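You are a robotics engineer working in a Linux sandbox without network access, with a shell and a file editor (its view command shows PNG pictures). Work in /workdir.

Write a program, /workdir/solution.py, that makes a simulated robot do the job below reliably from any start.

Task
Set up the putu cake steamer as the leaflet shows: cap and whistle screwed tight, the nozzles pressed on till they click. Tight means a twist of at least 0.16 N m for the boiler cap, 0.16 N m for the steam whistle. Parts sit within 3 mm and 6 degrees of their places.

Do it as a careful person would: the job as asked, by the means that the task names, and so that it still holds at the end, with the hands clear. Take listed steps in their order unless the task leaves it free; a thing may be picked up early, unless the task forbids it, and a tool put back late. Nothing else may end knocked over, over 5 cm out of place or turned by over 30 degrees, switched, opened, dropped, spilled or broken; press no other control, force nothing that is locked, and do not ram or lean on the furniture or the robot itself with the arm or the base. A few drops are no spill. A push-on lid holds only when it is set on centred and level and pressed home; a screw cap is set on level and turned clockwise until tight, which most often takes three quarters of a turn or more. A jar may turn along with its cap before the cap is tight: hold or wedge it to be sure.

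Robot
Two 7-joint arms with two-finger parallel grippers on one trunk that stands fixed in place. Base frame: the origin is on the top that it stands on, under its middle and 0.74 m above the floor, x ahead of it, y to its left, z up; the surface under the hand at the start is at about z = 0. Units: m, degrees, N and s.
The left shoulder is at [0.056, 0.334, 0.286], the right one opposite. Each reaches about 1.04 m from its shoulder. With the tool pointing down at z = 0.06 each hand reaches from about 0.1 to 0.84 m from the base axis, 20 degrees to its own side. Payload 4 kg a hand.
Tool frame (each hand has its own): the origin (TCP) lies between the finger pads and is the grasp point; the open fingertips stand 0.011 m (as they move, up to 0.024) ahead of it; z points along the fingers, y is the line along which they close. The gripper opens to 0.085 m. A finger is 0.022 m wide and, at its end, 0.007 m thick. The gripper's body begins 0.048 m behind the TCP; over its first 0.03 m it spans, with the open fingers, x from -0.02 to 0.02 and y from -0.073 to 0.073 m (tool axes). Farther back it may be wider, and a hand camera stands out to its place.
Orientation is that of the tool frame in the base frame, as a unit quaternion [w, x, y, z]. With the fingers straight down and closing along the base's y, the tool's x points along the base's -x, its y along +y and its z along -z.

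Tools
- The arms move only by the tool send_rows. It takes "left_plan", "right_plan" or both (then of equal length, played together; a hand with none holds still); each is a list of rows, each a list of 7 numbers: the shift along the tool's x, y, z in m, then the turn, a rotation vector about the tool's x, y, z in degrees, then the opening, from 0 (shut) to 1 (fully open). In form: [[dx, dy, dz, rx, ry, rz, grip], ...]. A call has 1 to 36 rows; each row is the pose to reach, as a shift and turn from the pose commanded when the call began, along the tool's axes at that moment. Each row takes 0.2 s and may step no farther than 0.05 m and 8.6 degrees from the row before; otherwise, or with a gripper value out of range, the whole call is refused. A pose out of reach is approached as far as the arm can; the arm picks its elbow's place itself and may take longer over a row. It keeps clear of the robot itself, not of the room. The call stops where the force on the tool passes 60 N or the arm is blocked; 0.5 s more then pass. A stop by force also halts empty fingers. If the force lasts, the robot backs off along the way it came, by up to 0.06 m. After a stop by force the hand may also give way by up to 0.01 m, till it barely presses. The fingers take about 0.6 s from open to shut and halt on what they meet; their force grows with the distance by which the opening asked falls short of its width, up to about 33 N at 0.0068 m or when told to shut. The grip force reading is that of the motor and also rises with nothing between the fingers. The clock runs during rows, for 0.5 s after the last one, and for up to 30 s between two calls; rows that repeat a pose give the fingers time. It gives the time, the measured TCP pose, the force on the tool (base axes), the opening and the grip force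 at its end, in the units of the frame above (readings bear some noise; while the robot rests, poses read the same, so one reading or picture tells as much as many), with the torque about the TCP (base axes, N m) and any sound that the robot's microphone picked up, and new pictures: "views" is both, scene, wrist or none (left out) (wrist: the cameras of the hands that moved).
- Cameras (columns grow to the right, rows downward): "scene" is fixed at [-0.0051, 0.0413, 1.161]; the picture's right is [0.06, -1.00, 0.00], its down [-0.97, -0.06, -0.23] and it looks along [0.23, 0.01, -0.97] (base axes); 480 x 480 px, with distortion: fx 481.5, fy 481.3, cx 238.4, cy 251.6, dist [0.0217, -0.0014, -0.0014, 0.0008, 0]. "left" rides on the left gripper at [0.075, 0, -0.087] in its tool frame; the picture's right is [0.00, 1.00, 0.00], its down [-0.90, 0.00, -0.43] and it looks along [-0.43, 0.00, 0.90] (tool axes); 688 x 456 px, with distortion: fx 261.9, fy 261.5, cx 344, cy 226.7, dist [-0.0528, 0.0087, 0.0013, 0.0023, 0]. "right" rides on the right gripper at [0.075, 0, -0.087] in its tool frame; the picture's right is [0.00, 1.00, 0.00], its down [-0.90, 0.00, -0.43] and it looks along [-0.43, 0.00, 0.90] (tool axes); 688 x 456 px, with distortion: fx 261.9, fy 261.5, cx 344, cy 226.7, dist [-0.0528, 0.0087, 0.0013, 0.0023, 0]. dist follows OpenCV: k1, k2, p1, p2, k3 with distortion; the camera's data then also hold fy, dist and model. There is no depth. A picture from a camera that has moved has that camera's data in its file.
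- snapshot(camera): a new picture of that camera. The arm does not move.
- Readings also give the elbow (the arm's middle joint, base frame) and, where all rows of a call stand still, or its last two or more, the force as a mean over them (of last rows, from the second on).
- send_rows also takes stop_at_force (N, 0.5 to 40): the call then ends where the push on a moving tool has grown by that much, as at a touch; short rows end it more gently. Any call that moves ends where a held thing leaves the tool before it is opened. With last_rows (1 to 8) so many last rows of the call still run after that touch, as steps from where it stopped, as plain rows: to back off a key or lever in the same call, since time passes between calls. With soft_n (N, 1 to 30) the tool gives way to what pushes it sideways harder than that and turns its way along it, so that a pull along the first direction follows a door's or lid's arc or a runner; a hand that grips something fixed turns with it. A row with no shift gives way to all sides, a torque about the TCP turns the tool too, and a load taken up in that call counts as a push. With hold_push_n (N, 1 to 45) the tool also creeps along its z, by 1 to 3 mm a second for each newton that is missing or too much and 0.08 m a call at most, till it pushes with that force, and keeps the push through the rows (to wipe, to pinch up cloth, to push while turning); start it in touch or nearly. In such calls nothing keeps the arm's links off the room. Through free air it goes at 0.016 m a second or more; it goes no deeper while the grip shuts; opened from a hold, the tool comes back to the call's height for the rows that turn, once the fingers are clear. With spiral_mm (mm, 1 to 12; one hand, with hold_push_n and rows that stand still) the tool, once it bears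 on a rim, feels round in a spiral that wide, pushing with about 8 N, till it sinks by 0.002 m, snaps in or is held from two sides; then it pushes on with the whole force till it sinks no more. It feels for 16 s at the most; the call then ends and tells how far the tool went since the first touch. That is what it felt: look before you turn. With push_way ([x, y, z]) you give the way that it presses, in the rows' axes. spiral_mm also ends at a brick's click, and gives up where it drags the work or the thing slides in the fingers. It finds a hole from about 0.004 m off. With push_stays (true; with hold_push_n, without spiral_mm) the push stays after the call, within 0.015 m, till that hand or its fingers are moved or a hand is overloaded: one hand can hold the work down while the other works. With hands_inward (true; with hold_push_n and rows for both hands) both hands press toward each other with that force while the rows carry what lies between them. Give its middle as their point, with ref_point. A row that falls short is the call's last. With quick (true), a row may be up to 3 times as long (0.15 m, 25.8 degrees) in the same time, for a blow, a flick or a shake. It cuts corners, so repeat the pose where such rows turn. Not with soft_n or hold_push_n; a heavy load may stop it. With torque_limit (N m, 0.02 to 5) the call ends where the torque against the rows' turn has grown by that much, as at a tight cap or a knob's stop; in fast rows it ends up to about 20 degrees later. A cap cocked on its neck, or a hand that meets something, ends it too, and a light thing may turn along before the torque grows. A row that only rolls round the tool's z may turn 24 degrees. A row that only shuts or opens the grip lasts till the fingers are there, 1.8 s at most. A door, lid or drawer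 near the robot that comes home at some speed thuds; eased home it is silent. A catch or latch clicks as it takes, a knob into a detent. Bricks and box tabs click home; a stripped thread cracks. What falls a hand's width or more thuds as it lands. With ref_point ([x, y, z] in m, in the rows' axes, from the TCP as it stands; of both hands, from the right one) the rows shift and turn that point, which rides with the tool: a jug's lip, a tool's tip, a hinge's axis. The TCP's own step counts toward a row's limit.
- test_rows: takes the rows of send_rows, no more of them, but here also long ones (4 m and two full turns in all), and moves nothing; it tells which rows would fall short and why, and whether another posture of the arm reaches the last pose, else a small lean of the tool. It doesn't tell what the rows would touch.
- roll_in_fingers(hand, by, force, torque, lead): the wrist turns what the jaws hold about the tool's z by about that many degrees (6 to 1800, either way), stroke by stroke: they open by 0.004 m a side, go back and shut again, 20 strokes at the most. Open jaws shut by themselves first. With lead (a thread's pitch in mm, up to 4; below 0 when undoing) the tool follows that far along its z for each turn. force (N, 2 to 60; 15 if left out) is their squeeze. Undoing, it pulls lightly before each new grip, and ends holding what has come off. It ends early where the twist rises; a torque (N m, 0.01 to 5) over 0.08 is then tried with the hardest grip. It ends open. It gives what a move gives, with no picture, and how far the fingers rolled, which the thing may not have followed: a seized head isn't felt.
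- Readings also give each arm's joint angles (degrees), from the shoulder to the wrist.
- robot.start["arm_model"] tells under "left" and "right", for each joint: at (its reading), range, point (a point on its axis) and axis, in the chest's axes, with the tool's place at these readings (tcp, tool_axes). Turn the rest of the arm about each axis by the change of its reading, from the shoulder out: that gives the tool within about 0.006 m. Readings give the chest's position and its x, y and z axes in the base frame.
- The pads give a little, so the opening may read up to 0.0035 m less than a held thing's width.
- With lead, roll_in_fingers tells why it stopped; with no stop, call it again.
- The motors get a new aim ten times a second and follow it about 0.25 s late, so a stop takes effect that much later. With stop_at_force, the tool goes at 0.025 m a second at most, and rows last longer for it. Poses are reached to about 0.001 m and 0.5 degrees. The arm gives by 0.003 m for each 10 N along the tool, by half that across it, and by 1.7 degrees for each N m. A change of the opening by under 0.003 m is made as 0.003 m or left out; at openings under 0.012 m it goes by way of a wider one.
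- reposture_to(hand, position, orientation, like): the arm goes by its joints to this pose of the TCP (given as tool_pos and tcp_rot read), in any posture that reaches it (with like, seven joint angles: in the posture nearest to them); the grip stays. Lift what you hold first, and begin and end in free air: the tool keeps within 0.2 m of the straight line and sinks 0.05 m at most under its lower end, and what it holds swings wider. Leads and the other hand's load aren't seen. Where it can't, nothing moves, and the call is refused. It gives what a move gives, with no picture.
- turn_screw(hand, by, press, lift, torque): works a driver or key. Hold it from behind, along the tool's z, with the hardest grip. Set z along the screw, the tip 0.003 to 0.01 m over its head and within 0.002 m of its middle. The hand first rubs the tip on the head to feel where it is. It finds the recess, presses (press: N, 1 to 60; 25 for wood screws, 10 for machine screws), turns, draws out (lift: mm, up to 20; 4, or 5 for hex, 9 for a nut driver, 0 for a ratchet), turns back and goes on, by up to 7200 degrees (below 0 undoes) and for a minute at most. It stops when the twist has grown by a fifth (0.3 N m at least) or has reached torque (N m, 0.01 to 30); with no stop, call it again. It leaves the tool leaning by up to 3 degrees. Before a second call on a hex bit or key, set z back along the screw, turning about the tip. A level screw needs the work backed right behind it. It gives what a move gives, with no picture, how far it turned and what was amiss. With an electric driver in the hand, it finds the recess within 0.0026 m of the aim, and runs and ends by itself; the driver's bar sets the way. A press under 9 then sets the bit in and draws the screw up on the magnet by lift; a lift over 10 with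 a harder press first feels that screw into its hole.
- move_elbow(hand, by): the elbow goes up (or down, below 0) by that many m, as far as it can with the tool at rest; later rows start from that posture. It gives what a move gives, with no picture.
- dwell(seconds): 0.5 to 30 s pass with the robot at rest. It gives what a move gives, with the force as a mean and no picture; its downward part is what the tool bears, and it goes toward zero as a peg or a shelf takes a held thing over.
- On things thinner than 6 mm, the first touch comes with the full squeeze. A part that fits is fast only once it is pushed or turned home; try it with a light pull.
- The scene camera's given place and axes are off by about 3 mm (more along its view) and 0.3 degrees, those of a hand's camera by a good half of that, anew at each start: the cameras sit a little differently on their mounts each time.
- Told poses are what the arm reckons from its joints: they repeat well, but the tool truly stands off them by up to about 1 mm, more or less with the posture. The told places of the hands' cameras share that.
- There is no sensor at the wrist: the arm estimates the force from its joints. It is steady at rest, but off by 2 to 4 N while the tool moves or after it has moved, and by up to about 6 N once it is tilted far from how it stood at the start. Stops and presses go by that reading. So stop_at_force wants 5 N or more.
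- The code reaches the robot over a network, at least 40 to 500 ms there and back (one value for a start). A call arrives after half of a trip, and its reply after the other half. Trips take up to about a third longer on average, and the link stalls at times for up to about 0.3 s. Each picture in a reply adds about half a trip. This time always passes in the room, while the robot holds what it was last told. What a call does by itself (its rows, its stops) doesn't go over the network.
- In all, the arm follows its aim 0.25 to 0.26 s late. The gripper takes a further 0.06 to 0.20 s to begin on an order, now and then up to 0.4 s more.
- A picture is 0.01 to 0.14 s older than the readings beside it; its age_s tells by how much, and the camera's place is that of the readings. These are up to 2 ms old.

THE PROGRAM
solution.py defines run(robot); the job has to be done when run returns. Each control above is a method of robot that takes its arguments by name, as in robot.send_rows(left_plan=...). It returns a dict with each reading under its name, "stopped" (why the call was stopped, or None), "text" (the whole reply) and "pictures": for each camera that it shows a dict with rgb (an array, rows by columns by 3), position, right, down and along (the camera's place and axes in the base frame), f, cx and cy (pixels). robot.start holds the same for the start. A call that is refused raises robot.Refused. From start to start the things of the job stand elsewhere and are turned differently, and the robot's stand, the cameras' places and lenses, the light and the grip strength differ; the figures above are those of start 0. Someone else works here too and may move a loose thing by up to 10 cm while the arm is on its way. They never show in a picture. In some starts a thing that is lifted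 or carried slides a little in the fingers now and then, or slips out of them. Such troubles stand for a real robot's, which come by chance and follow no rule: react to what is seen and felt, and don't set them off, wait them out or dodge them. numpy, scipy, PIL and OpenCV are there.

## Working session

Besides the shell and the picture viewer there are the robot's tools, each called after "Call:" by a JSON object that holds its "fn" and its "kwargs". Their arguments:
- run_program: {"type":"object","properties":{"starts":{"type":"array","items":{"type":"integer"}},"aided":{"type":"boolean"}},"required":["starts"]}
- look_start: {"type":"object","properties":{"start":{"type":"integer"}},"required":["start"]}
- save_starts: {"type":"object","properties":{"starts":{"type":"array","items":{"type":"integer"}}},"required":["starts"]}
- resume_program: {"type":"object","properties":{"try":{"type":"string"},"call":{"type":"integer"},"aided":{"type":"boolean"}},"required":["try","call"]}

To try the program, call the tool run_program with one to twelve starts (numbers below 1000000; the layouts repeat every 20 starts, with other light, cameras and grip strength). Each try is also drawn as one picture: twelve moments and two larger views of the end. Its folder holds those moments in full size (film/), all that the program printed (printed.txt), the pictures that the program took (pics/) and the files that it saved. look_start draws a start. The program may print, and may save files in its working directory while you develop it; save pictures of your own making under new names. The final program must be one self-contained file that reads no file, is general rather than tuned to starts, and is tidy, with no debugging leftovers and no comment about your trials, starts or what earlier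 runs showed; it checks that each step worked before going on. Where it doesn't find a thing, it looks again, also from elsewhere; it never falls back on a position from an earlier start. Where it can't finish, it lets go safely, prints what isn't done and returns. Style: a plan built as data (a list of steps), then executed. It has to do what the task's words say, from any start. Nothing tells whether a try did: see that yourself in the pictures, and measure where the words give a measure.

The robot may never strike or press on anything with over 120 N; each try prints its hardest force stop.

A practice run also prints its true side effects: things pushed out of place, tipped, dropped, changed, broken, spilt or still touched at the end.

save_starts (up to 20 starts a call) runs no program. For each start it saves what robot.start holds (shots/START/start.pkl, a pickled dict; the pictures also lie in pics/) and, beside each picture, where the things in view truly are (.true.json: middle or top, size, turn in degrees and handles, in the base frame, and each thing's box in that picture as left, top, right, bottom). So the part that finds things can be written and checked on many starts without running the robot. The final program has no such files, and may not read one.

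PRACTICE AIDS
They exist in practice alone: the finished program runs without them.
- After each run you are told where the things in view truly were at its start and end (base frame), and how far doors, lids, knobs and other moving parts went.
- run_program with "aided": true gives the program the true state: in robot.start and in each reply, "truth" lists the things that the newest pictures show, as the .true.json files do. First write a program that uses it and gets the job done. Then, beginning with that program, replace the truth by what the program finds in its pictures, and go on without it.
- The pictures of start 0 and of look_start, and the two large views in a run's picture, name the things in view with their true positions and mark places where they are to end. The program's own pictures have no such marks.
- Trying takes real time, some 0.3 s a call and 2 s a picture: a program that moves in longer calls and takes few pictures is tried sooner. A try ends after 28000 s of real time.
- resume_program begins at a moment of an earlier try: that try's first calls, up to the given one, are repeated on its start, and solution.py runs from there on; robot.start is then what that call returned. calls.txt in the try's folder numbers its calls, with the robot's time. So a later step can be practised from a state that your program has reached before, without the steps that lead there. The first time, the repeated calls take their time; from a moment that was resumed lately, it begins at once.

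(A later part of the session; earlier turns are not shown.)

View /tmp/m0.png

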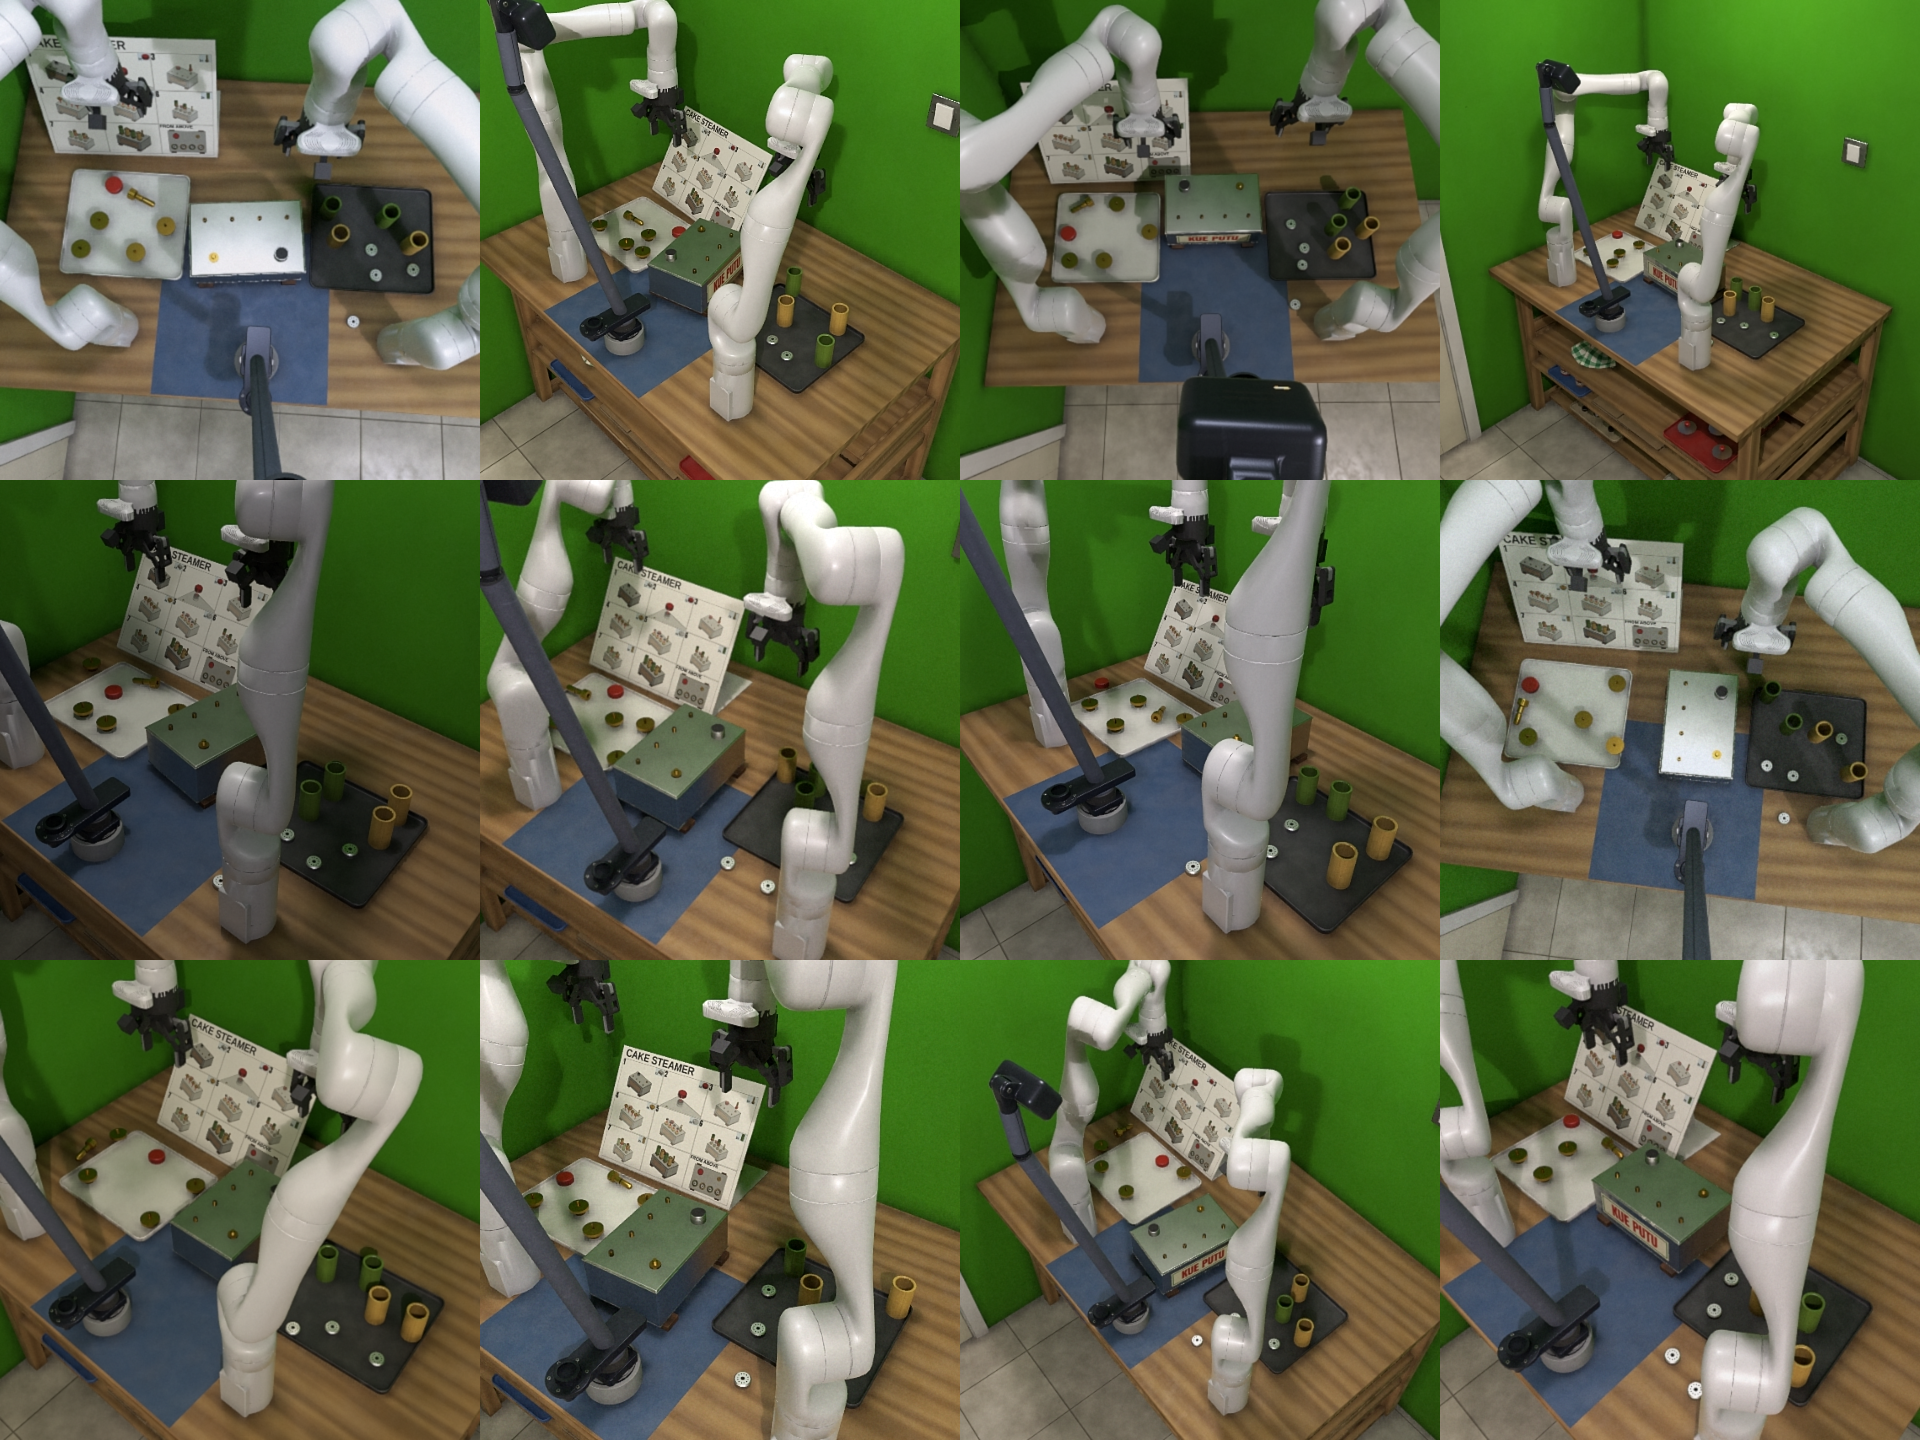

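View /tmp/m1.png

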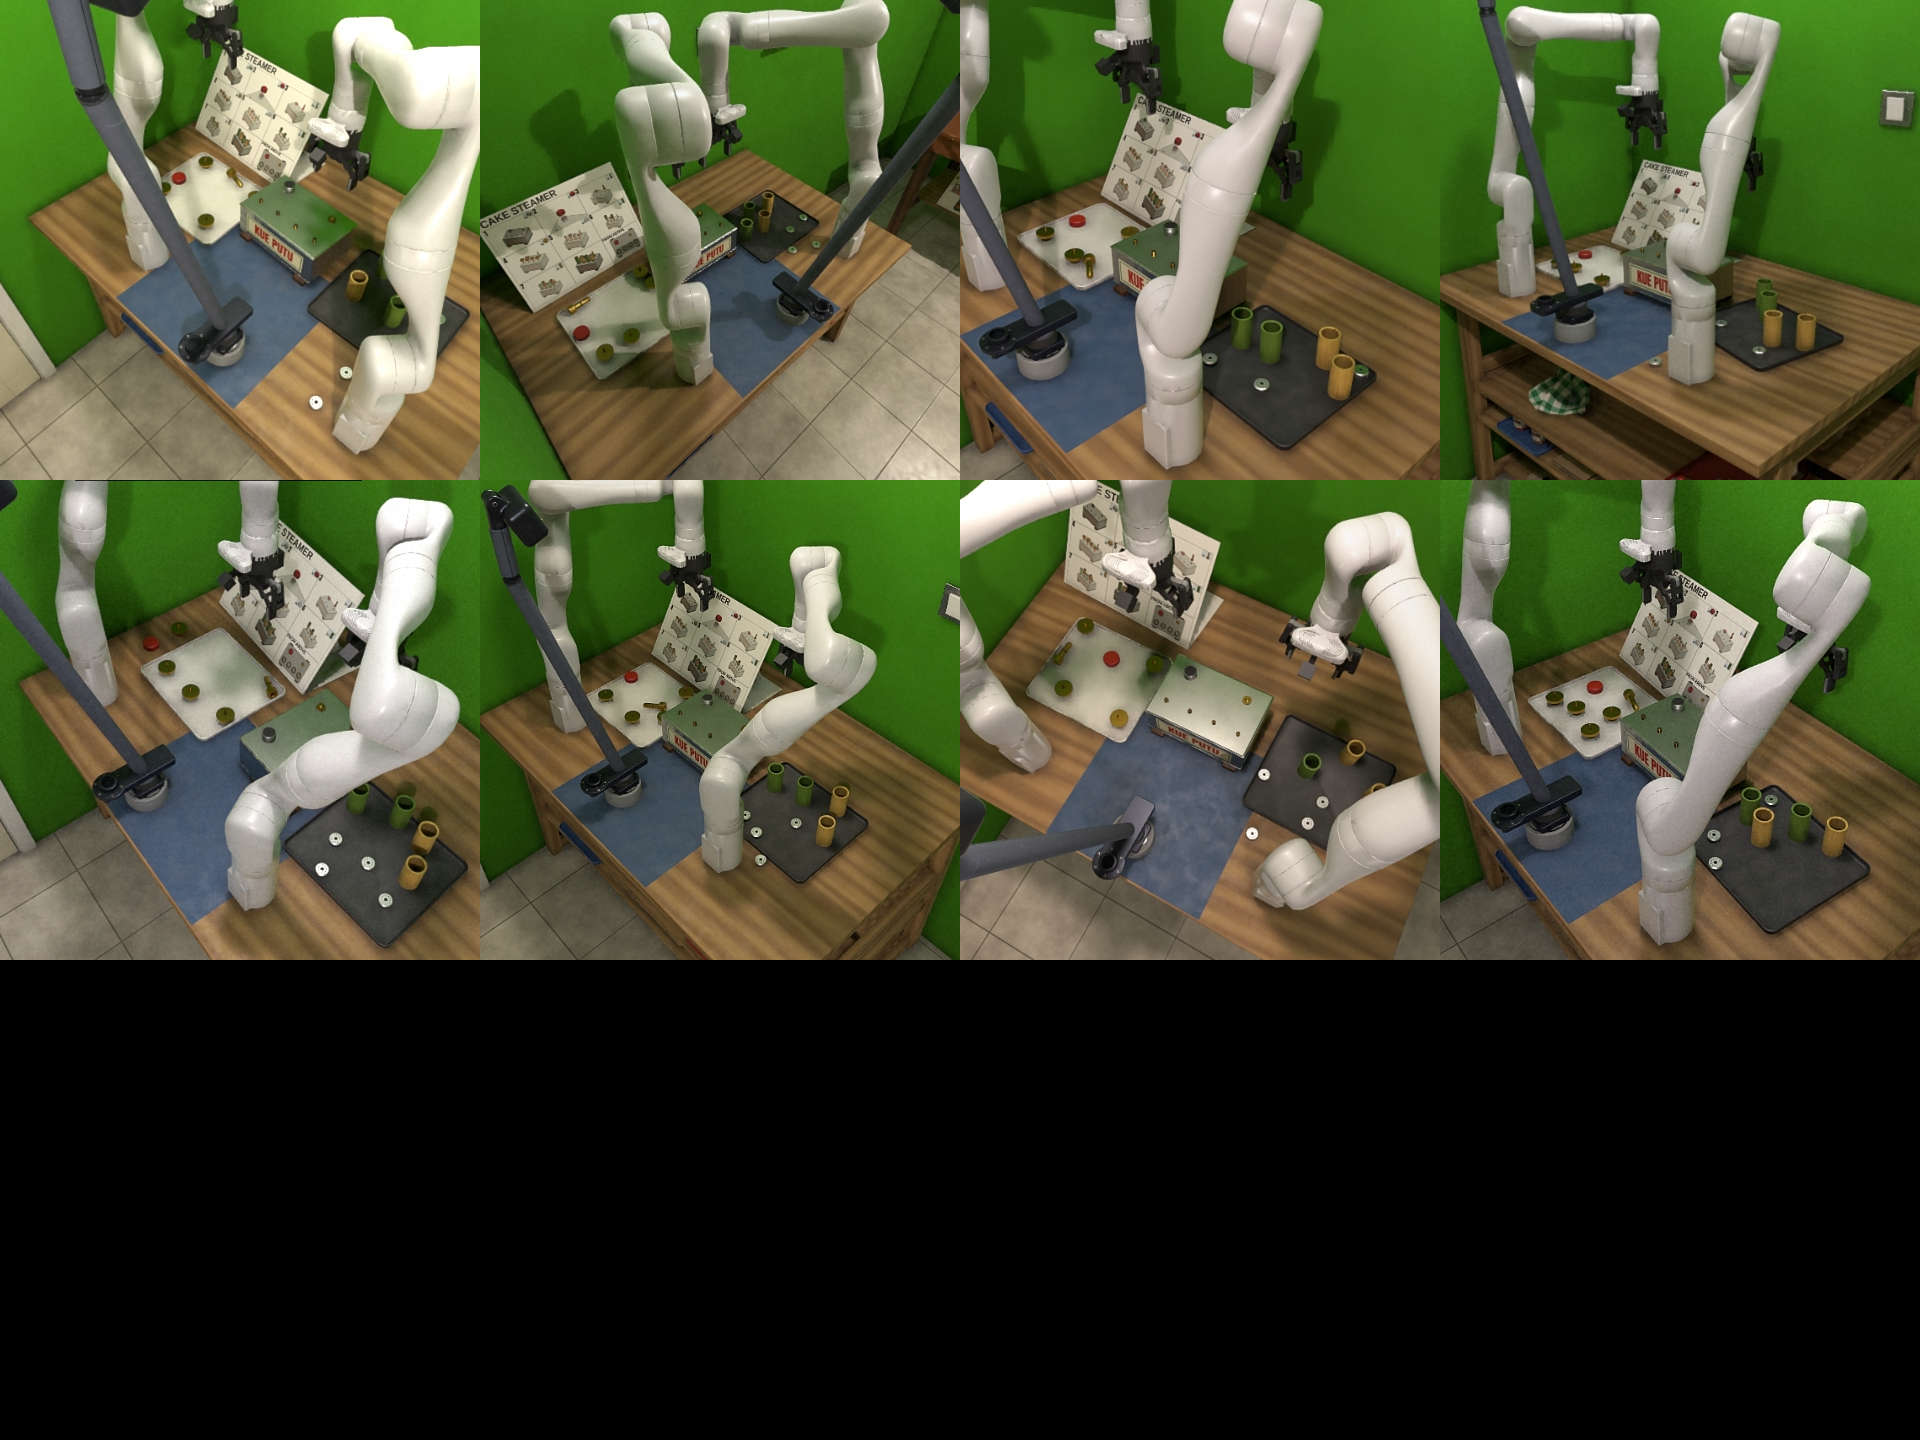

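```bash
cd /workdir; cat > /tmp/lay.py <<'E'
import json,pickle,numpy as np
for k in range(20):
    T={}
    for c in ['scene','left','right']:
        for t in json.load(open(f'shots/{k}/pics/000_{c}.true.json'))['things']:
            T[(t['name'],tuple(t['centre']))]=t
    s=pickle.load(open(f'shots/{k}/start.pkl','rb'))
    print('==',k,len(T),'L',s['left_tool_pos'],'R',s['right_tool_pos'],'chest',s['chest position'], 'sh',s['arm_model']['left']['point'][0],s['arm_model']['right']['point'][0],'f',s['pictures']['left']['f'],s['pictures']['right']['f'],s['pictures']['left']['rgb'].shape)
    o={}
    for (n,c),t in sorted(T.items()):
        x=f"({c[0]:.2f},{c[1]:.2f},{t['foot_top_z'][0]:.3f})"
        if n in('steamer boiler','steam whistle','steamer leaflet'): x+=f"y{t['yaw']:.0f}"
        if t['tilt']: x+=f"t{t['tilt']}"
        o.setdefault(n.split()[-1] if 'tube' not in n else n[0],[]).append(x)
    print('  ',' '.join(f"{n}:{''.join(v)}" for n,v in o.items()))
E
python3 /tmp/lay.py
```

```text
== 0 16 L [0.4526, 0.3005, 0.3242] R [0.369, -0.0709, 0.3696] chest [0.0, 0.0, 0.2857] sh [0.06, 0.33, -0.1283] [0.06, -0.33, -0.1283] f 261.9 261.9 (456, 688, 3)
   cap:(0.41,0.38,0.004) g:(0.36,-0.30,0.004)(0.37,-0.16,0.004) disc:(0.11,-0.23,0.000)(0.22,-0.28,0.004)(0.24,-0.37,0.004)(0.28,-0.27,0.004) nozzle:(0.24,0.31,0.004)(0.24,0.44,0.004)(0.31,0.24,0.004)(0.31,0.40,0.004) whistle:(0.38,0.31,-0.002)y-112t97 boiler:(0.27,0.04,0.000)y96 leaflet:(0.60,0.34,0.000)y-88 y:(0.30,-0.36,0.004)(0.30,-0.18,0.004)
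== 1 16 L [0.3212, 0.1956, 0.3886] R [0.4266, -0.1718, 0.3355] chest [-0.0, 0.0001, 0.2859] sh [0.06, 0.33, -0.1283] [0.06, -0.33, -0.1283] f 261.9 261.9 (456, 688, 3)
   tray:(0.32,-0.27,0.000) cap:(0.40,0.25,0.004) g:(0.31,-0.39,0.004)(0.45,-0.17,0.005) disc:(0.12,-0.27,0.000)(0.24,-0.17,0.004)(0.25,-0.32,0.004)(0.27,-0.26,0.004) nozzle:(0.24,0.31,0.004)(0.24,0.44,0.004)(0.25,0.24,0.004)(0.32,0.30,0.004) whistle:(0.34,0.40,-0.002)y-80t97 boiler:(0.30,0.04,0.000)y15 y:(0.34,-0.23,0.004)(0.42,-0.35,0.004)
== 2 16 L [0.4389, 0.1379, 0.3091] R [0.4178, -0.1912, 0.3835] chest [0.0001, -0.0, 0.2859] sh [0.06, 0.33, -0.1283] [0.06, -0.33, -0.1283] f 261.9 261.9 (456, 688, 3)
   cap:(0.32,0.40,0.004) g:(0.33,-0.36,0.004)(0.41,-0.41,0.004) disc:(0.11,-0.24,0.000)(0.22,-0.26,0.004)(0.27,-0.27,0.004)(0.35,-0.24,0.004) nozzle:(0.24,0.29,0.004)(0.24,0.39,0.004)(0.32,0.17,0.004)(0.41,0.27,0.004) whistle:(0.41,0.37,-0.002)y118t97 boiler:(0.37,-0.01,0.000)y-89 leaflet:(0.59,0.26,0.000)y-89 y:(0.26,-0.36,0.004)(0.32,-0.45,0.004)
== 3 16 L [0.4802, 0.2551, 0.348] R [0.4286, -0.1662, 0.3399] chest [0.0, 0.0001, 0.286] sh [0.06, 0.33, -0.1283] [0.06, -0.33, -0.1283] f 261.9 261.9 (456, 688, 3)
   cap:(0.41,0.43,0.004) g:(0.40,-0.29,0.004)(0.40,-0.20,0.004) disc:(0.25,-0.26,0.004)(0.29,-0.34,0.004)(0.31,-0.44,0.004) nozzle:(0.24,0.40,0.004)(0.24,0.27,0.004)(0.31,0.30,0.004)(0.41,0.30,0.004) whistle:(0.40,0.18,-0.002)y-164t97 boiler:(0.34,-0.01,0.000)y-95 leaflet:(0.62,0.24,0.000)y-90 tray:(0.31,0.30,0.000) y:(0.32,-0.24,0.004)(0.38,-0.36,0.004)
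== 4 16 L [0.3884, 0.2461, 0.3457] R [0.3609, -0.108, 0.3942] chest [-0.0, -0.0, 0.2858] sh [0.06, 0.33, -0.1283] [0.06, -0.33, -0.1283] f 261.9 261.9 (456, 688, 3)
   cap:(0.34,0.35,0.004) g:(0.32,-0.26,0.004)(0.40,-0.27,0.004) disc:(0.08,-0.25,0.000)(0.22,-0.35,0.004)(0.24,-0.27,0.004)(0.29,-0.38,0.004) nozzle:(0.24,0.34,0.004)(0.24,0.26,0.004)(0.38,0.17,0.004)(0.38,0.48,0.000) whistle:(0.42,0.32,-0.002)y110t97 boiler:(0.33,-0.02,0.000)y172 leaflet:(0.60,0.31,0.000)y-88 y:(0.35,-0.41,0.004)(0.43,-0.40,0.004)
== 5 16 L [0.5009, 0.4285, 0.3485] R [0.3664, -0.0855, 0.3433] chest [-0.0, -0.0001, 0.2857] sh [0.06, 0.33, -0.1283] [0.06, -0.33, -0.1283] f 261.9 261.9 (456, 688, 3)
   cap:(0.43,0.43,0.004) g:(0.34,-0.18,0.004)(0.41,-0.17,0.004) disc:(0.13,-0.22,0.000)(0.13,-0.13,0.000)(0.24,-0.25,0.004)(0.28,-0.32,0.004) nozzle:(0.23,0.25,0.005)(0.24,0.46,0.004)(0.33,0.35,0.004)(0.36,0.27,0.004) whistle:(0.36,0.51,0.004)y-92t88 boiler:(0.26,0.09,0.000)y-180 leaflet:(0.58,0.38,0.000)y-91 y:(0.41,-0.10,0.004)(0.42,-0.30,0.004)
== 6 16 L [0.3505, 0.1365, 0.3784] R [0.3415, -0.1576, 0.4022] chest [0.0001, -0.0002, 0.286] sh [0.06, 0.33, -0.1283] [0.06, -0.33, -0.1283] f 261.9 261.9 (456, 688, 3)
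   cap:(0.29,0.49,0.000) g:(0.36,-0.23,0.004)(0.37,-0.31,0.004) disc:(0.06,-0.23,0.000)(0.19,-0.29,0.004)(0.19,-0.22,0.004)(0.27,-0.27,0.004) nozzle:(0.19,0.26,0.004)(0.19,0.39,0.004)(0.30,0.32,0.004)(0.34,0.16,0.004) whistle:(0.32,0.23,-0.002)y36t97 boiler:(0.36,-0.05,0.000)y179 leaflet:(0.55,0.29,0.000)y-87 y:(0.24,-0.41,0.004)(0.35,-0.42,0.004)
== 7 16 L [0.4781, 0.2582, 0.3415] R [0.3711, -0.0605, 0.3272] chest [0.0, -0.0001, 0.286] sh [0.06, 0.33, -0.1283] [0.06, -0.33, -0.1283] f 261.9 261.9 (456, 688, 3)
   cap:(0.33,0.47,0.004) g:(0.30,-0.22,0.004)(0.38,-0.16,0.004) disc:(0.06,-0.23,0.000)(0.17,-0.24,0.004)(0.19,-0.17,0.004)(0.28,-0.36,0.004) nozzle:(0.19,0.45,0.004)(0.19,0.22,0.004)(0.25,0.31,0.004)(0.36,0.24,0.004) whistle:(0.25,0.48,-0.002)y170t97 boiler:(0.26,0.01,0.000)y-178 leaflet:(0.56,0.31,0.000)y-87 y:(0.19,-0.38,0.004)(0.29,-0.29,0.004)
== 8 16 L [0.3492, 0.1405, 0.3977] R [0.4069, -0.214, 0.3734] chest [-0.0, -0.0, 0.2858] sh [0.06, 0.33, -0.1283] [0.06, -0.33, -0.1283] f 261.9 261.9 (456, 688, 3)
   cap:(0.41,0.27,0.004) g:(0.38,-0.28,0.004)(0.42,-0.36,0.004) disc:(0.14,-0.30,0.000)(0.22,-0.31,0.004)(0.27,-0.48,0.004)(0.27,-0.37,0.004) nozzle:(0.24,0.12,0.004)(0.24,0.34,0.004)(0.39,0.11,0.004)(0.40,0.40,-0.001)t4 whistle:(0.30,0.43,-0.007)y167t97 boiler:(0.33,-0.07,0.000)y-179 leaflet:(0.60,0.17,0.000)y-91 y:(0.35,-0.42,0.004)(0.37,-0.49,0.004)
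== 9 16 L [0.4699, 0.4454, 0.3864] R [0.3763, -0.021, 0.3948] chest [0.0002, 0.0001, 0.2857] sh [0.06, 0.33, -0.1283] [0.06, -0.33, -0.1283] f 261.9 261.9 (456, 688, 3)
   cap:(0.35,0.50,0.004) g:(0.32,-0.29,0.004)(0.41,-0.13,0.004) disc:(0.12,-0.19,0.000)(0.20,-0.25,0.004)(0.23,-0.15,0.004)(0.32,-0.12,0.004) nozzle:(0.24,0.49,0.004)(0.24,0.29,0.004)(0.28,0.38,0.004)(0.40,0.27,0.004) whistle:(0.42,0.38,-0.002)y-92t97 boiler:(0.24,0.09,0.000)y-175 leaflet:(0.58,0.31,0.000)y-88 y:(0.33,-0.20,0.004)(0.43,-0.34,0.004)
== 10 16 L [0.4377, 0.4434, 0.3322] R [0.3754, -0.0289, 0.3016] chest [0.0001, 0.0001, 0.2858] sh [0.06, 0.33, -0.1283] [0.06, -0.33, -0.1283] f 261.9 261.9 (456, 688, 3)
   cap:(0.41,0.40,0.004) g:(0.28,-0.10,0.004)(0.31,-0.25,0.004) disc:(0.09,-0.17,0.000)(0.21,-0.18,0.004)(0.24,-0.30,0.004)(0.29,-0.17,0.004) nozzle:(0.24,0.36,0.004)(0.24,0.49,0.004)(0.29,0.57,0.000)(0.42,0.31,0.004) whistle:(0.40,0.59,-0.010)y72t97 boiler:(0.24,0.06,0.000)y-7 leaflet:(0.57,0.45,0.000)y-89 y:(0.30,-0.34,0.004)(0.39,-0.23,0.004)
== 11 16 L [0.3731, 0.2679, 0.3414] R [0.4587, -0.0324, 0.3598] chest [-0.0001, -0.0002, 0.2858] sh [0.06, 0.33, -0.1283] [0.06, -0.33, -0.1283] f 261.9 261.9 (456, 688, 3)
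   cap:(0.42,0.51,0.004) g:(0.34,-0.29,0.004)(0.38,-0.20,0.004) disc:(0.10,-0.23,0.000)(0.12,-0.16,0.000)(0.24,-0.15,0.004)(0.32,-0.13,0.004) nozzle:(0.24,0.49,0.004)(0.24,0.39,0.004)(0.34,0.42,0.004)(0.40,0.26,0.004) whistle:(0.42,0.34,-0.002)y-94t97 boiler:(0.34,0.09,0.000)y-90 leaflet:(0.57,0.40,0.000)y-90 y:(0.24,-0.34,0.004)(0.31,-0.21,0.004)
== 12 16 L [0.4505, 0.4533, 0.355] R [0.376, 0.0144, 0.2736] chest [0.0001, 0.0, 0.2857] sh [0.06, 0.33, -0.1283] [0.06, -0.33, -0.1283] f 261.9 261.9 (456, 688, 3)
   cap:(0.31,0.50,0.004) g:(0.33,-0.24,0.004)(0.44,-0.15,0.004) disc:(0.04,-0.24,0.000)(0.14,-0.24,0.000)(0.26,-0.26,0.004)(0.41,-0.32,0.004) nozzle:(0.24,0.30,0.004)(0.24,0.49,0.004)(0.40,0.27,0.004)(0.41,0.49,0.004) whistle:(0.42,0.37,-0.002)y-105t97 boiler:(0.36,0.09,0.000)y-94 leaflet:(0.60,0.44,0.000)y-94 y:(0.33,-0.13,0.004)(0.45,-0.25,0.004)
== 13 16 L [0.3204, 0.1971, 0.3975] R [0.3754, -0.0232, 0.3445] chest [0.0001, 0.0001, 0.2857] sh [0.06, 0.33, -0.1283] [0.06, -0.33, -0.1283] f 261.9 261.9 (456, 688, 3)
   tray:(0.32,-0.22,0.000) cap:(0.34,0.51,0.004) g:(0.31,-0.11,0.004)(0.37,-0.18,0.004) disc:(0.12,-0.27,0.000)(0.16,-0.19,0.000)(0.23,-0.26,0.004)(0.24,-0.34,0.004) nozzle:(0.23,0.41,0.004)(0.24,0.49,0.004)(0.35,0.26,0.004)(0.42,0.26,0.004) whistle:(0.43,0.47,-0.002)y-82t97 boiler:(0.38,0.09,0.000)y-90 y:(0.30,-0.19,0.004)(0.37,-0.27,0.004)
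== 14 16 L [0.4129, 0.2025, 0.3703] R [0.4236, -0.1801, 0.311] chest [-0.0001, 0.0001, 0.2858] sh [0.06, 0.33, -0.1283] [0.06, -0.33, -0.1283] f 261.9 261.9 (456, 688, 3)
   tray:(0.32,-0.32,0.000) cap:(0.34,0.40,0.004) g:(0.33,-0.22,0.004)(0.34,-0.29,0.004) disc:(0.24,-0.22,0.004)(0.26,-0.34,0.004)(0.43,-0.44,0.004) nozzle:(0.24,0.26,0.004)(0.24,0.39,0.004)(0.37,0.16,0.004)(0.40,0.25,0.004) whistle:(0.24,0.20,-0.002)y-123t97 boiler:(0.34,-0.01,0.000)y-89 leaflet:(0.58,0.28,0.000)y-90 y:(0.36,-0.44,0.004)(0.41,-0.38,0.004)
== 15 16 L [0.4213, 0.1857, 0.3845] R [0.4399, -0.1313, 0.313] chest [-0.0001, -0.0, 0.2856] sh [0.06, 0.33, -0.1283] [0.06, -0.33, -0.1283] f 261.9 261.9 (456, 688, 3)
   tray:(0.32,-0.32,0.000) cap:(0.35,0.40,0.004) g:(0.37,-0.30,0.004)(0.43,-0.24,0.004) disc:(0.03,-0.25,0.000)(0.22,-0.39,0.004)(0.27,-0.23,0.004) nozzle:(0.24,0.19,0.004)(0.24,0.39,0.004)(0.25,0.32,0.004)(0.43,0.29,0.004) whistle:(0.40,0.22,-0.006)y159t97 boiler:(0.34,-0.01,0.000)y-90 leaflet:(0.59,0.24,0.000)y-93 y:(0.28,-0.38,0.004)(0.32,-0.44,0.004)
== 16 16 L [0.3686, 0.0747, 0.3243] R [0.3738, -0.2676, 0.3936] chest [0.0002, 0.0001, 0.2859] sh [0.06, 0.33, -0.1283] [0.06, -0.33, -0.1283] f 261.9 261.9 (456, 688, 3)
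   cap:(0.26,0.40,0.000) g:(0.36,-0.31,0.004)(0.41,-0.40,0.004) disc:(0.20,-0.39,0.004)(0.26,-0.51,0.004)(0.27,-0.35,0.004)(0.28,-0.43,0.004) nozzle:(0.24,0.29,0.004)(0.24,0.18,0.004)(0.27,0.07,0.004)(0.35,0.40,0.000) whistle:(0.42,0.08,-0.005)y126t97 boiler:(0.34,-0.15,0.000)y-1 tray:(0.32,0.19,0.000) y:(0.33,-0.51,0.004)(0.41,-0.47,0.004)
== 17 16 L [0.3593, 0.1121, 0.3977] R [0.3717, -0.2709, 0.3516] chest [-0.0, -0.0001, 0.2859] sh [0.06, 0.33, -0.1283] [0.06, -0.33, -0.1283] f 261.9 261.9 (456, 688, 3)
   cap:(0.31,0.36,0.004) g:(0.31,-0.26,0.004)(0.33,-0.35,0.004) disc:(0.11,-0.41,0.000)(0.16,-0.34,0.004)(0.18,-0.28,0.004)(0.26,-0.39,0.004) nozzle:(0.19,0.21,0.004)(0.19,0.34,0.004)(0.26,0.14,0.004)(0.38,0.18,0.004) whistle:(0.27,0.20,-0.002)y123t97 boiler:(0.28,-0.05,0.000)y-90 leaflet:(0.53,0.21,0.000)y-90 y:(0.27,-0.47,0.004)(0.37,-0.43,0.004)
== 18 16 L [0.3595, 0.1104, 0.4013] R [0.415, -0.1961, 0.3424] chest [-0.0001, 0.0002, 0.2858] sh [0.06, 0.33, -0.1283] [0.06, -0.33, -0.1283] f 261.9 261.9 (456, 688, 3)
   tray:(0.32,-0.33,0.000) cap:(0.38,0.29,0.004) g:(0.26,-0.42,0.004)(0.34,-0.29,0.004) disc:(0.14,-0.24,0.000)(0.22,-0.35,0.004)(0.28,-0.20,0.004)(0.28,-0.36,0.004) nozzle:(0.23,0.18,0.004)(0.24,0.35,0.004)(0.41,0.18,0.004)(0.42,0.40,0.004) whistle:(0.33,0.41,-0.002)y2t97 boiler:(0.34,-0.02,0.000)y-89 y:(0.34,-0.46,0.004)(0.42,-0.37,0.004)
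== 19 16 L [0.4258, 0.1739, 0.3192] R [0.4921, -0.2301, 0.3127] chest [-0.0, 0.0, 0.2859] sh [0.06, 0.33, -0.1283] [0.06, -0.33, -0.1283] f 261.9 261.9 (456, 688, 3)
   cap:(0.35,0.38,0.004) g:(0.35,-0.23,0.004)(0.40,-0.33,0.004) disc:(0.21,-0.29,0.004)(0.26,-0.23,0.004)(0.42,-0.23,0.004) nozzle:(0.24,0.22,0.004)(0.24,0.39,0.004)(0.26,0.32,0.004)(0.32,0.24,0.004) whistle:(0.40,0.26,-0.002)y-106t97 boiler:(0.34,-0.02,0.000)y-91 leaflet:(0.58,0.26,0.000)y-94 tray:(0.32,0.29,0.000) y:(0.33,-0.29,0.004)(0.43,-0.40,0.004)
```

```bash
mkdir -p /workdir/dev; cd /workdir; cat > dev/base.py <<'E'
import numpy as np, cv2, pickle, json
from scipy.spatial.transform import Rotation as Rot
DOWN=np.array([[-1.,0,0],[0,1,0],[0,0,-1]])
def Rz(d): return Rot.from_euler('z',d,degrees=True).as_matrix()
def Ry(d): return Rot.from_euler('y',d,degrees=True).as_matrix()
def Rx(d): return Rot.from_euler('x',d,degrees=True).as_matrix()
def qm(q): return Rot.from_quat([q[1],q[2],q[3],q[0]]).as_matrix()
def mq(R):
    q=Rot.from_matrix(R).as_quat(); return [q[3],q[0],q[1],q[2]]
class X:
    def __init__(s,robot):
        s.r=robot; s.last=robot.start; s.grip={'left':1.,'right':1.}; s.n=0
    def pose(s,h): return np.array(s.last[h+'_tool_pos']),qm(s.last[h+'_tcp_rot'])
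    def rows(s,h,p,R,grip=None,step=0.04,turn=8,n=None):
        p0,R0=s.pose(h)
        if grip is not None: s.grip[h]=grip
        d=R0.T@(np.array(p)-p0); rv=Rot.from_matrix(R0.T@R).as_rotvec(degrees=True)
        n=n or int(max(1,np.ceil(np.linalg.norm(d)/step),np.ceil(np.linalg.norm(rv)/turn)))
        return [[*map(float,d*i/n),*map(float,rv*i/n),s.grip[h]] for i in range(1,n+1)]
    def move(s,h,p,R,grip=None,step=0.04,turn=8,n=None,**kw):
        rows=s.rows(h,p,R,grip,step,turn,n)
        s.last=s.r.send_rows(**{h+'_plan':rows},views='none',**kw)
        p1,R1=s.pose(h)
        print(h,'->',np.round(p,4),'err',np.round((p1-p)*1000,1),np.round(Rot.from_matrix(R.T@R1).as_rotvec(degrees=True),2),'F',s.last[h+'_wrist_force'],'gap',s.last[h+'_finger_gap'],s.last['stopped'],s.last[h+'_joint angles'])
        return s.last
    def snap(s,c,name):
        r=s.r.snapshot(camera=c); p=r['pictures'][c]
        pickle.dump({'pic':p,'truth':r.get('truth'),'state':{k:v for k,v in s.last.items() if k!='pictures'}},open(name+'.pkl','wb'))
        cv2.imwrite(name+'.png',p['rgb'][...,::-1])
        return p
    def look(s,h,target,dist,R,name,off=(0,0)):
        along=R@np.array([-0.43,0,0.903]); cam=np.array(target)-along*dist
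        p=cam-R@np.array([0.075,0,-0.087])
        s.move(h,p,R); return s.snap(h,name)
E
cat > dev/ex1.py <<'E'
def run(robot):
    x=X(robot)
    T=robot.start['truth']
    print(type(T), T if not isinstance(T,list) else [t['name'] for t in T])
    R=Ry(-25)@DOWN
    x.move('left',[0.42,0.34,0.32],R)
    x.snap('left','l0')
    print(x.last['text'])
    k=0
    for (xx,zz) in [(0.45,0.235),(0.42,0.16)]:
        for y in [0.46,0.34,0.22]:
            x.move('left',[xx,y,zz],R); x.snap('left',f'leaf{k}'); k+=1
    x.move('left',[0.42,0.3,0.3],DOWN)
    x.look('left',[0.379,0.32,0.01],0.17,DOWN,'wh')
    x.look('left',[0.31,0.24+0.04,0.02],0.17,DOWN,'noz')
    x.move('left',[0.35,0.35,0.33],DOWN)
    x.move('right',[0.33,0.0,0.30],DOWN); x.snap('right','b0')
    x.move('right',[0.30,0.0,0.21],DOWN); x.snap('right','b1')
    x.move('right',[0.30,-0.25,0.25],DOWN); x.snap('right','t0')
    x.move('right',[0.28,-0.27,0.12],DOWN); x.snap('right','t1')
E
cat dev/base.py dev/ex1.py > solution.py
```

```text
(no output)
```

Call:
{"fn": "run_program", "kwargs": {"starts": [0], "aided": true}}

```text
start 0: the program ran to its end; ended at 37 s after 28 calls; force stops 0; side effects: none; picture: runs/002_start0/film.png
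truly, at the start (base frame, m): steamer boiler middle [0.27, 0.039, 0.068], turned 96.0 degrees; sieve disc middle [0.106, -0.226, 0.006], turned 60.0 degrees; green bamboo tube middle [0.373, -0.16, 0.042], turned -9.0 degrees; sieve disc middle [0.221, -0.279, 0.01], turned -135.0 degrees; yellow bamboo tube middle [0.303, -0.18, 0.042], turned 23.0 degrees; sieve disc middle [0.284, -0.268, 0.01], turned -177.0 degrees; green bamboo tube middle [0.362, -0.298, 0.042], turned 113.0 degrees; sieve disc middle [0.24, -0.369, 0.01], turned -180.0 degrees; yellow bamboo tube middle [0.298, -0.361, 0.042], turned -174.0 degrees; boiler cap middle [0.412, 0.382, 0.012], turned 109.0 degrees; steam whistle middle [0.379, 0.307, 0.016], turned -112.0 degrees; steam nozzle middle [0.24, 0.44, 0.022], turned 180.0 degrees; steam nozzle middle [0.314, 0.404, 0.022], turned 81.0 degrees; steam nozzle middle [0.24, 0.306, 0.022], turned -180.0 degrees; steam nozzle middle [0.31, 0.239, 0.022], turned -180.0 degrees; steamer leaflet middle [0.596, 0.339, 0.133], turned -88.0 degrees
truly, at the end (base frame, m): steamer boiler middle [0.27, 0.039, 0.068], turned 96.0 degrees; sieve disc middle [0.106, -0.226, 0.006], turned 60.0 degrees; green bamboo tube middle [0.373, -0.16, 0.042], turned -9.0 degrees; sieve disc middle [0.221, -0.279, 0.01], turned -135.0 degrees; yellow bamboo tube middle [0.303, -0.18, 0.042], turned 23.0 degrees; sieve disc middle [0.284, -0.268, 0.01], turned -177.0 degrees; green bamboo tube middle [0.362, -0.298, 0.042], turned 113.0 degrees; sieve disc middle [0.24, -0.369, 0.01], turned -180.0 degrees; yellow bamboo tube middle [0.298, -0.361, 0.042], turned -174.0 degrees; boiler cap middle [0.412, 0.382, 0.012], turned 109.0 degrees; steam whistle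 middle [0.379, 0.307, 0.016], turned -112.0 degrees; steam nozzle middle [0.24, 0.44, 0.022], turned 180.0 degrees; steam nozzle middle [0.314, 0.404, 0.022], turned 81.0 degrees; steam nozzle middle [0.24, 0.306, 0.022], turned -180.0 degrees; steam nozzle middle [0.31, 0.239, 0.022], turned -180.0 degrees; black tray middle [0.315, -0.27, 0.007], turned -90.0 degrees
_finger_force: 0.0
right_joint angles: [28.9, 13.0, -14.4, 80.5, 3.2, 86.9, 137.1]
right_elbow: [0.1439, -0.29, 0.6961]
left joints allow a turn about the tool's z of: [70.0, -360.0]
chest position: [0.0, 0.0, 0.2857]
chest axes: [[1.0, 0.0001, 0.0], [-0.0001, 1.0, 0.0], [0.0, 0.0, 1.0]]
left -> [0.45  0.46  0.235] err [-3.4 -9.2  9. ] [-0.42  0.63  0.21] F [0.6, 0.0, -1.0] gap 0.0851 stopped in row 4 (left hand): the arm was blocked (upper arm on something outside); the commanded pose is now the measured one [-89.8, 35.7, -96.3, 119.7, 51.4, 47.9, 149.9]
left -> [0.45  0.34  0.235] err [ 0.  -0.9 -0.3] [-0.45  0.04  0.1 ] F [-0.2, 0.1, -2.8] gap 0.0851 None [-73.3, 24.1, -91.5, 124.4, 49.8, 40.7, 132.3]
left -> [0.45  0.22  0.235] err [0.1 0.5 2. ] [0.36 0.04 0.04] F [0.6, 0.8, -2.1] gap 0.0851 None [-41.8, 17.4, -77.3, 121.3, 47.6, 41.8, 115.4]
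left -> [0.42 0.46 0.16] err [-1.   0.2 -1.5] [ 0.09  0.04 -0.14] F [1.7, -1.4, -3.3] gap 0.0851 None [-85.7, 33.3, -77.0, 132.2, 64.8, 27.2, 141.8]
left -> [0.42 0.34 0.16] err [ 0.2 -0.7  0.1] [-0.16  0.04 -0.2 ] F [1.4, 0.5, -2.3] gap 0.0851 None [-58.3, 20.1, -68.3, 137.3, 68.7, 22.3, 112.9]
left -> [0.42 0.22 0.16] err [ 0.1 -0.2  0.6] [ 0.05 -0.07  0.22] F [0.7, -0.7, -2.3] gap 0.0851 None [-24.3, 21.1, -61.7, 133.7, 71.0, 33.5, 87.1]
left -> [0.42 0.3  0.3 ] err [-0.8  0.7  0. ] [ 0.46 -0.23 -0.11] F [0.9, 0.5, -1.3] gap 0.0851 None [-52.3, 34.7, -91.5, 97.6, 34.6, 84.0, 136.6]
left -> [0.3809 0.32   0.0765] err [-0.6  1.7 -0.5] [-0.46  0.11  0.46] F [3.7, -0.3, -1.5] gap 0.0851 None [-43.2, 46.7, -68.0, 126.5, 60.2, 51.5, 116.5]
left -> [0.3119 0.28   0.0865] err [ 0.3 -0.4  0.1] [ 0.   -0.11 -0.34] F [-0.2, 0.0, -1.1] gap 0.0851 None [-38.6, 40.2, -71.8, 136.8, 58.7, 45.9, 102.9]
left -> [0.35 0.35 0.33] err [ 0.2  0.2 -0.3] [ 0.46  0.   -0.34] F [0.5, 0.4, -3.1] gap 0.0851 None [-73.1, 35.2, -110.1, 103.0, 32.5, 90.2, 139.0]
right -> [0.33 0.   0.3 ] err [-0.1  0.9  0.5] [ 0.11  0.   -0.23] F [1.9, -0.4, 1.6] gap 0.0851 None [37.9, 18.2, -17.7, 86.9, 5.7, 76.0, 124.1]
right -> [0.3  0.   0.21] err [ 0.3 -0.4  0. ] [-0.23 -0.46 -0.11] F [1.4, 0.9, 1.0] gap 0.0851 None [40.0, 20.4, -18.6, 101.8, 7.7, 58.6, 118.6]
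right -> [ 0.3  -0.25  0.25] err [-1.  -0.1 -0.5] [-0.23  0.46  0.34] F [1.9, -0.3, -0.6] gap 0.0851 None [10.8, -3.1, -6.6, 120.9, -0.7, 62.5, 162.7]
right -> [ 0.28 -0.27  0.12] err [ 0.6 -0.8 -0.1] [ 0.    0.11 -0.11] F [-0.4, 1.2, 2.1] gap 0.0851 None [9.5, 9.7, -5.8, 139.9, 1.8, 30.4, 163.3]
```

```bash
cd /workdir/runs/002_start0; ls . film pics; head -c 2500 printed.txt; cat calls.txt | head; python3 -c "
from PIL import Image
W=Image.new('RGB',(688*3,456*2))
for i in range(6):
    W.paste(Image.open(f'leaf{i}.png').rotate(180),((i%3)*688,(i//3)*456))
W.save('/tmp/a.png')"
```

```text
.:
b0.pkl
b0.png
b1.pkl
b1.png
calls.txt
film
film.png
l0.pkl
l0.png
leaf0.pkl
leaf0.png
leaf1.pkl
leaf1.png
leaf2.pkl
leaf2.png
leaf3.pkl
leaf3.png
leaf4.pkl
leaf4.png
leaf5.pkl
leaf5.png
noz.pkl
noz.png
pics
printed.txt
solution.py
t0.pkl
t0.png
t1.pkl
t1.png
wh.pkl
wh.png

film:
00_0s.png
01_5s.png
02_5s.png
03_12s.png
04_12s.png
05_19s.png
06_19s.png
07_27s.png
08_27s.png
09_34s.png
10_34s.png
11_37s.png

pics:
000_left.json
000_left.png
000_right.json
000_right.png
000_scene.json
000_scene.png
002_left.json
002_left.png
005_left.json
005_left.png
007_left.json
007_left.png
009_left.json
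009_left.png
012_left.json
012_left.png
014_left.json
014_left.png
016_left.json
016_left.png
020_left.json
020_left.png
022_left.json
022_left.png
026_right.json
026_right.png
028_right.json
028_right.png
031_right.json
031_right.png
033_right.json
033_right.png
<class 'list'> ['steamer boiler', 'sieve disc', 'green bamboo tube', 'sieve disc', 'yellow bamboo tube', 'sieve disc', 'green bamboo tube', 'sieve disc', 'yellow bamboo tube', 'boiler cap', 'steam whistle', 'steam nozzle', 'steam nozzle', 'steam nozzle', 'steam nozzle', 'steamer leaflet']
left -> [0.42 0.34 0.32] err [-0.1  0.2 -0.1] [ 0.   -0.07  0.  ] F [1.8, -1.7, -2.7] gap 0.0851 None [-92.4, 27.6, -118.4, 116.8, 40.9, 58.2, 139.6]
time: 1.7
left_tool_pos: [0.4199, 0.3402, 0.3199]
left_tcp_rot: [0.217, 0.0, 0.976, 0.0]
left_wrist_force: [1.8, -1.7, -2.7]
left_ft_torque: [0.33, 0.39, 0.23]
left_finger_gap: 0.0851
left_finger_force: 0.1
left_joint angles: [-92.4, 27.6, -118.4, 116.8, 40.9, 58.2, 139.6]
left_elbow: [0.037, 0.5191, 0.6609]
right_tool_pos: [0.3689, -0.0708, 0.3695]
right_tcp_rot: [0.0, -0.002, 1.0, 0.0]
right_wrist_force: [-0.2, -0.3, 0.1]
right_ft_torque: [0.1, -0.04, -0.02]
right_finger_gap: 0.0851
right_finger_force: 0.0
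right_joint angles: [28.9, 13.0, -14.4, 80.5, 3.2, 86.9, 137.1]
right_elbow: [0.1439, -0.29, 0.6961]
left joints allow a turn about the tool's z of: [70.0, -360.0]
chest position: [0.0, 0.0, 0.2857]
chest axes: [[1.0, 0.0001, 0.0], [-0.0001, 1.0, 0.0], [0.0, 0.0, 1.0]]
left -> [0.45  0.46  0.235] err [-3.4 -9.2  9. ] [-0.42  0.63  0.21] F [0.6, 0.0, -1.0] gap 0.0851 stopped in row 4 (left hand): the arm was blocked (upper arm on something outside); the commanded pose is now the measured one [-89.8, 35.7, -96.3, 119.7, 51.4, 47.9, 149.9]
left -> [0.45  0.34  0.235] err [ 0.  -0.9 -0.3] [-0.45  0.04  0.1 ] F [-0.2, 0.1, -2.8] gap 0.0851 None [-73.3, 24.1, -91.5, 124.4, 49.8, 40.7, 132.3]
left -> [0.45  0.22  0.235] err [0.1 0.5 2. ] [0.36 0.04 0.04] F [0.6, 0.8, -2.1] gap 0.0851 None [-41.8, 17.4, -77.3, 121.3, 47.6, 41.8, 115.4]
left -> [0.42 0.46 0.16] err [-1.   0.2 -1.5] [ 0.09  0.04 -0.14] F [1.7, -1.4, -3.3] gap 0.0851 None [-85.7, 33.3, -77.0, 132.2, 64.8, 27.2, 141.8]
left -> [0.42 0.34 0.16] err [ 0.2 -0.7  0.1] [-0.16  0.04 -0.2 ] F [1.4, 0.5, -2.3] gap 0.0851 None [-58.3, 20.1, -68.3, 137.3, 68.7, 22.3, 112.9]
left -> [0.42 0.22 0.16] err [ 0.1 -0.2  0.6] [ 0.05 -0.07  0.22] F [0.7, -0.7, -2.3] gap 0.0851 None [-24.3, 21.1, -61.7, 133.7, 71.0, 33.5, 87.1]
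left -> [0.42 0.3  0.3 ] err [-0.8  0.7  0. ] [ 0.46 -0.23 -0.11] F [0.9, 0.5, -1.3] gap 0.0851 None [-52.3, 34.7, -91.5, 97.6, 34.6, 84.0, 136.6]
left -> [0.3809 0.32   0.0765] err [-0.6  1.7 -0.5] [-0.46  0.11  0.46] F [3.7, -0.3, -1.5] gap 0.0851 None [-43.21 1.7 s send_rows
2 2.1 s snapshot
3 5.0 s send_rows
4 5.4 s snapshot
5 7.0 s send_rows
6 7.4 s snapshot
7 9.3 s send_rows
8 9.7 s snapshot
9 12.3 s send_rows
10 12.7 s snapshot
```

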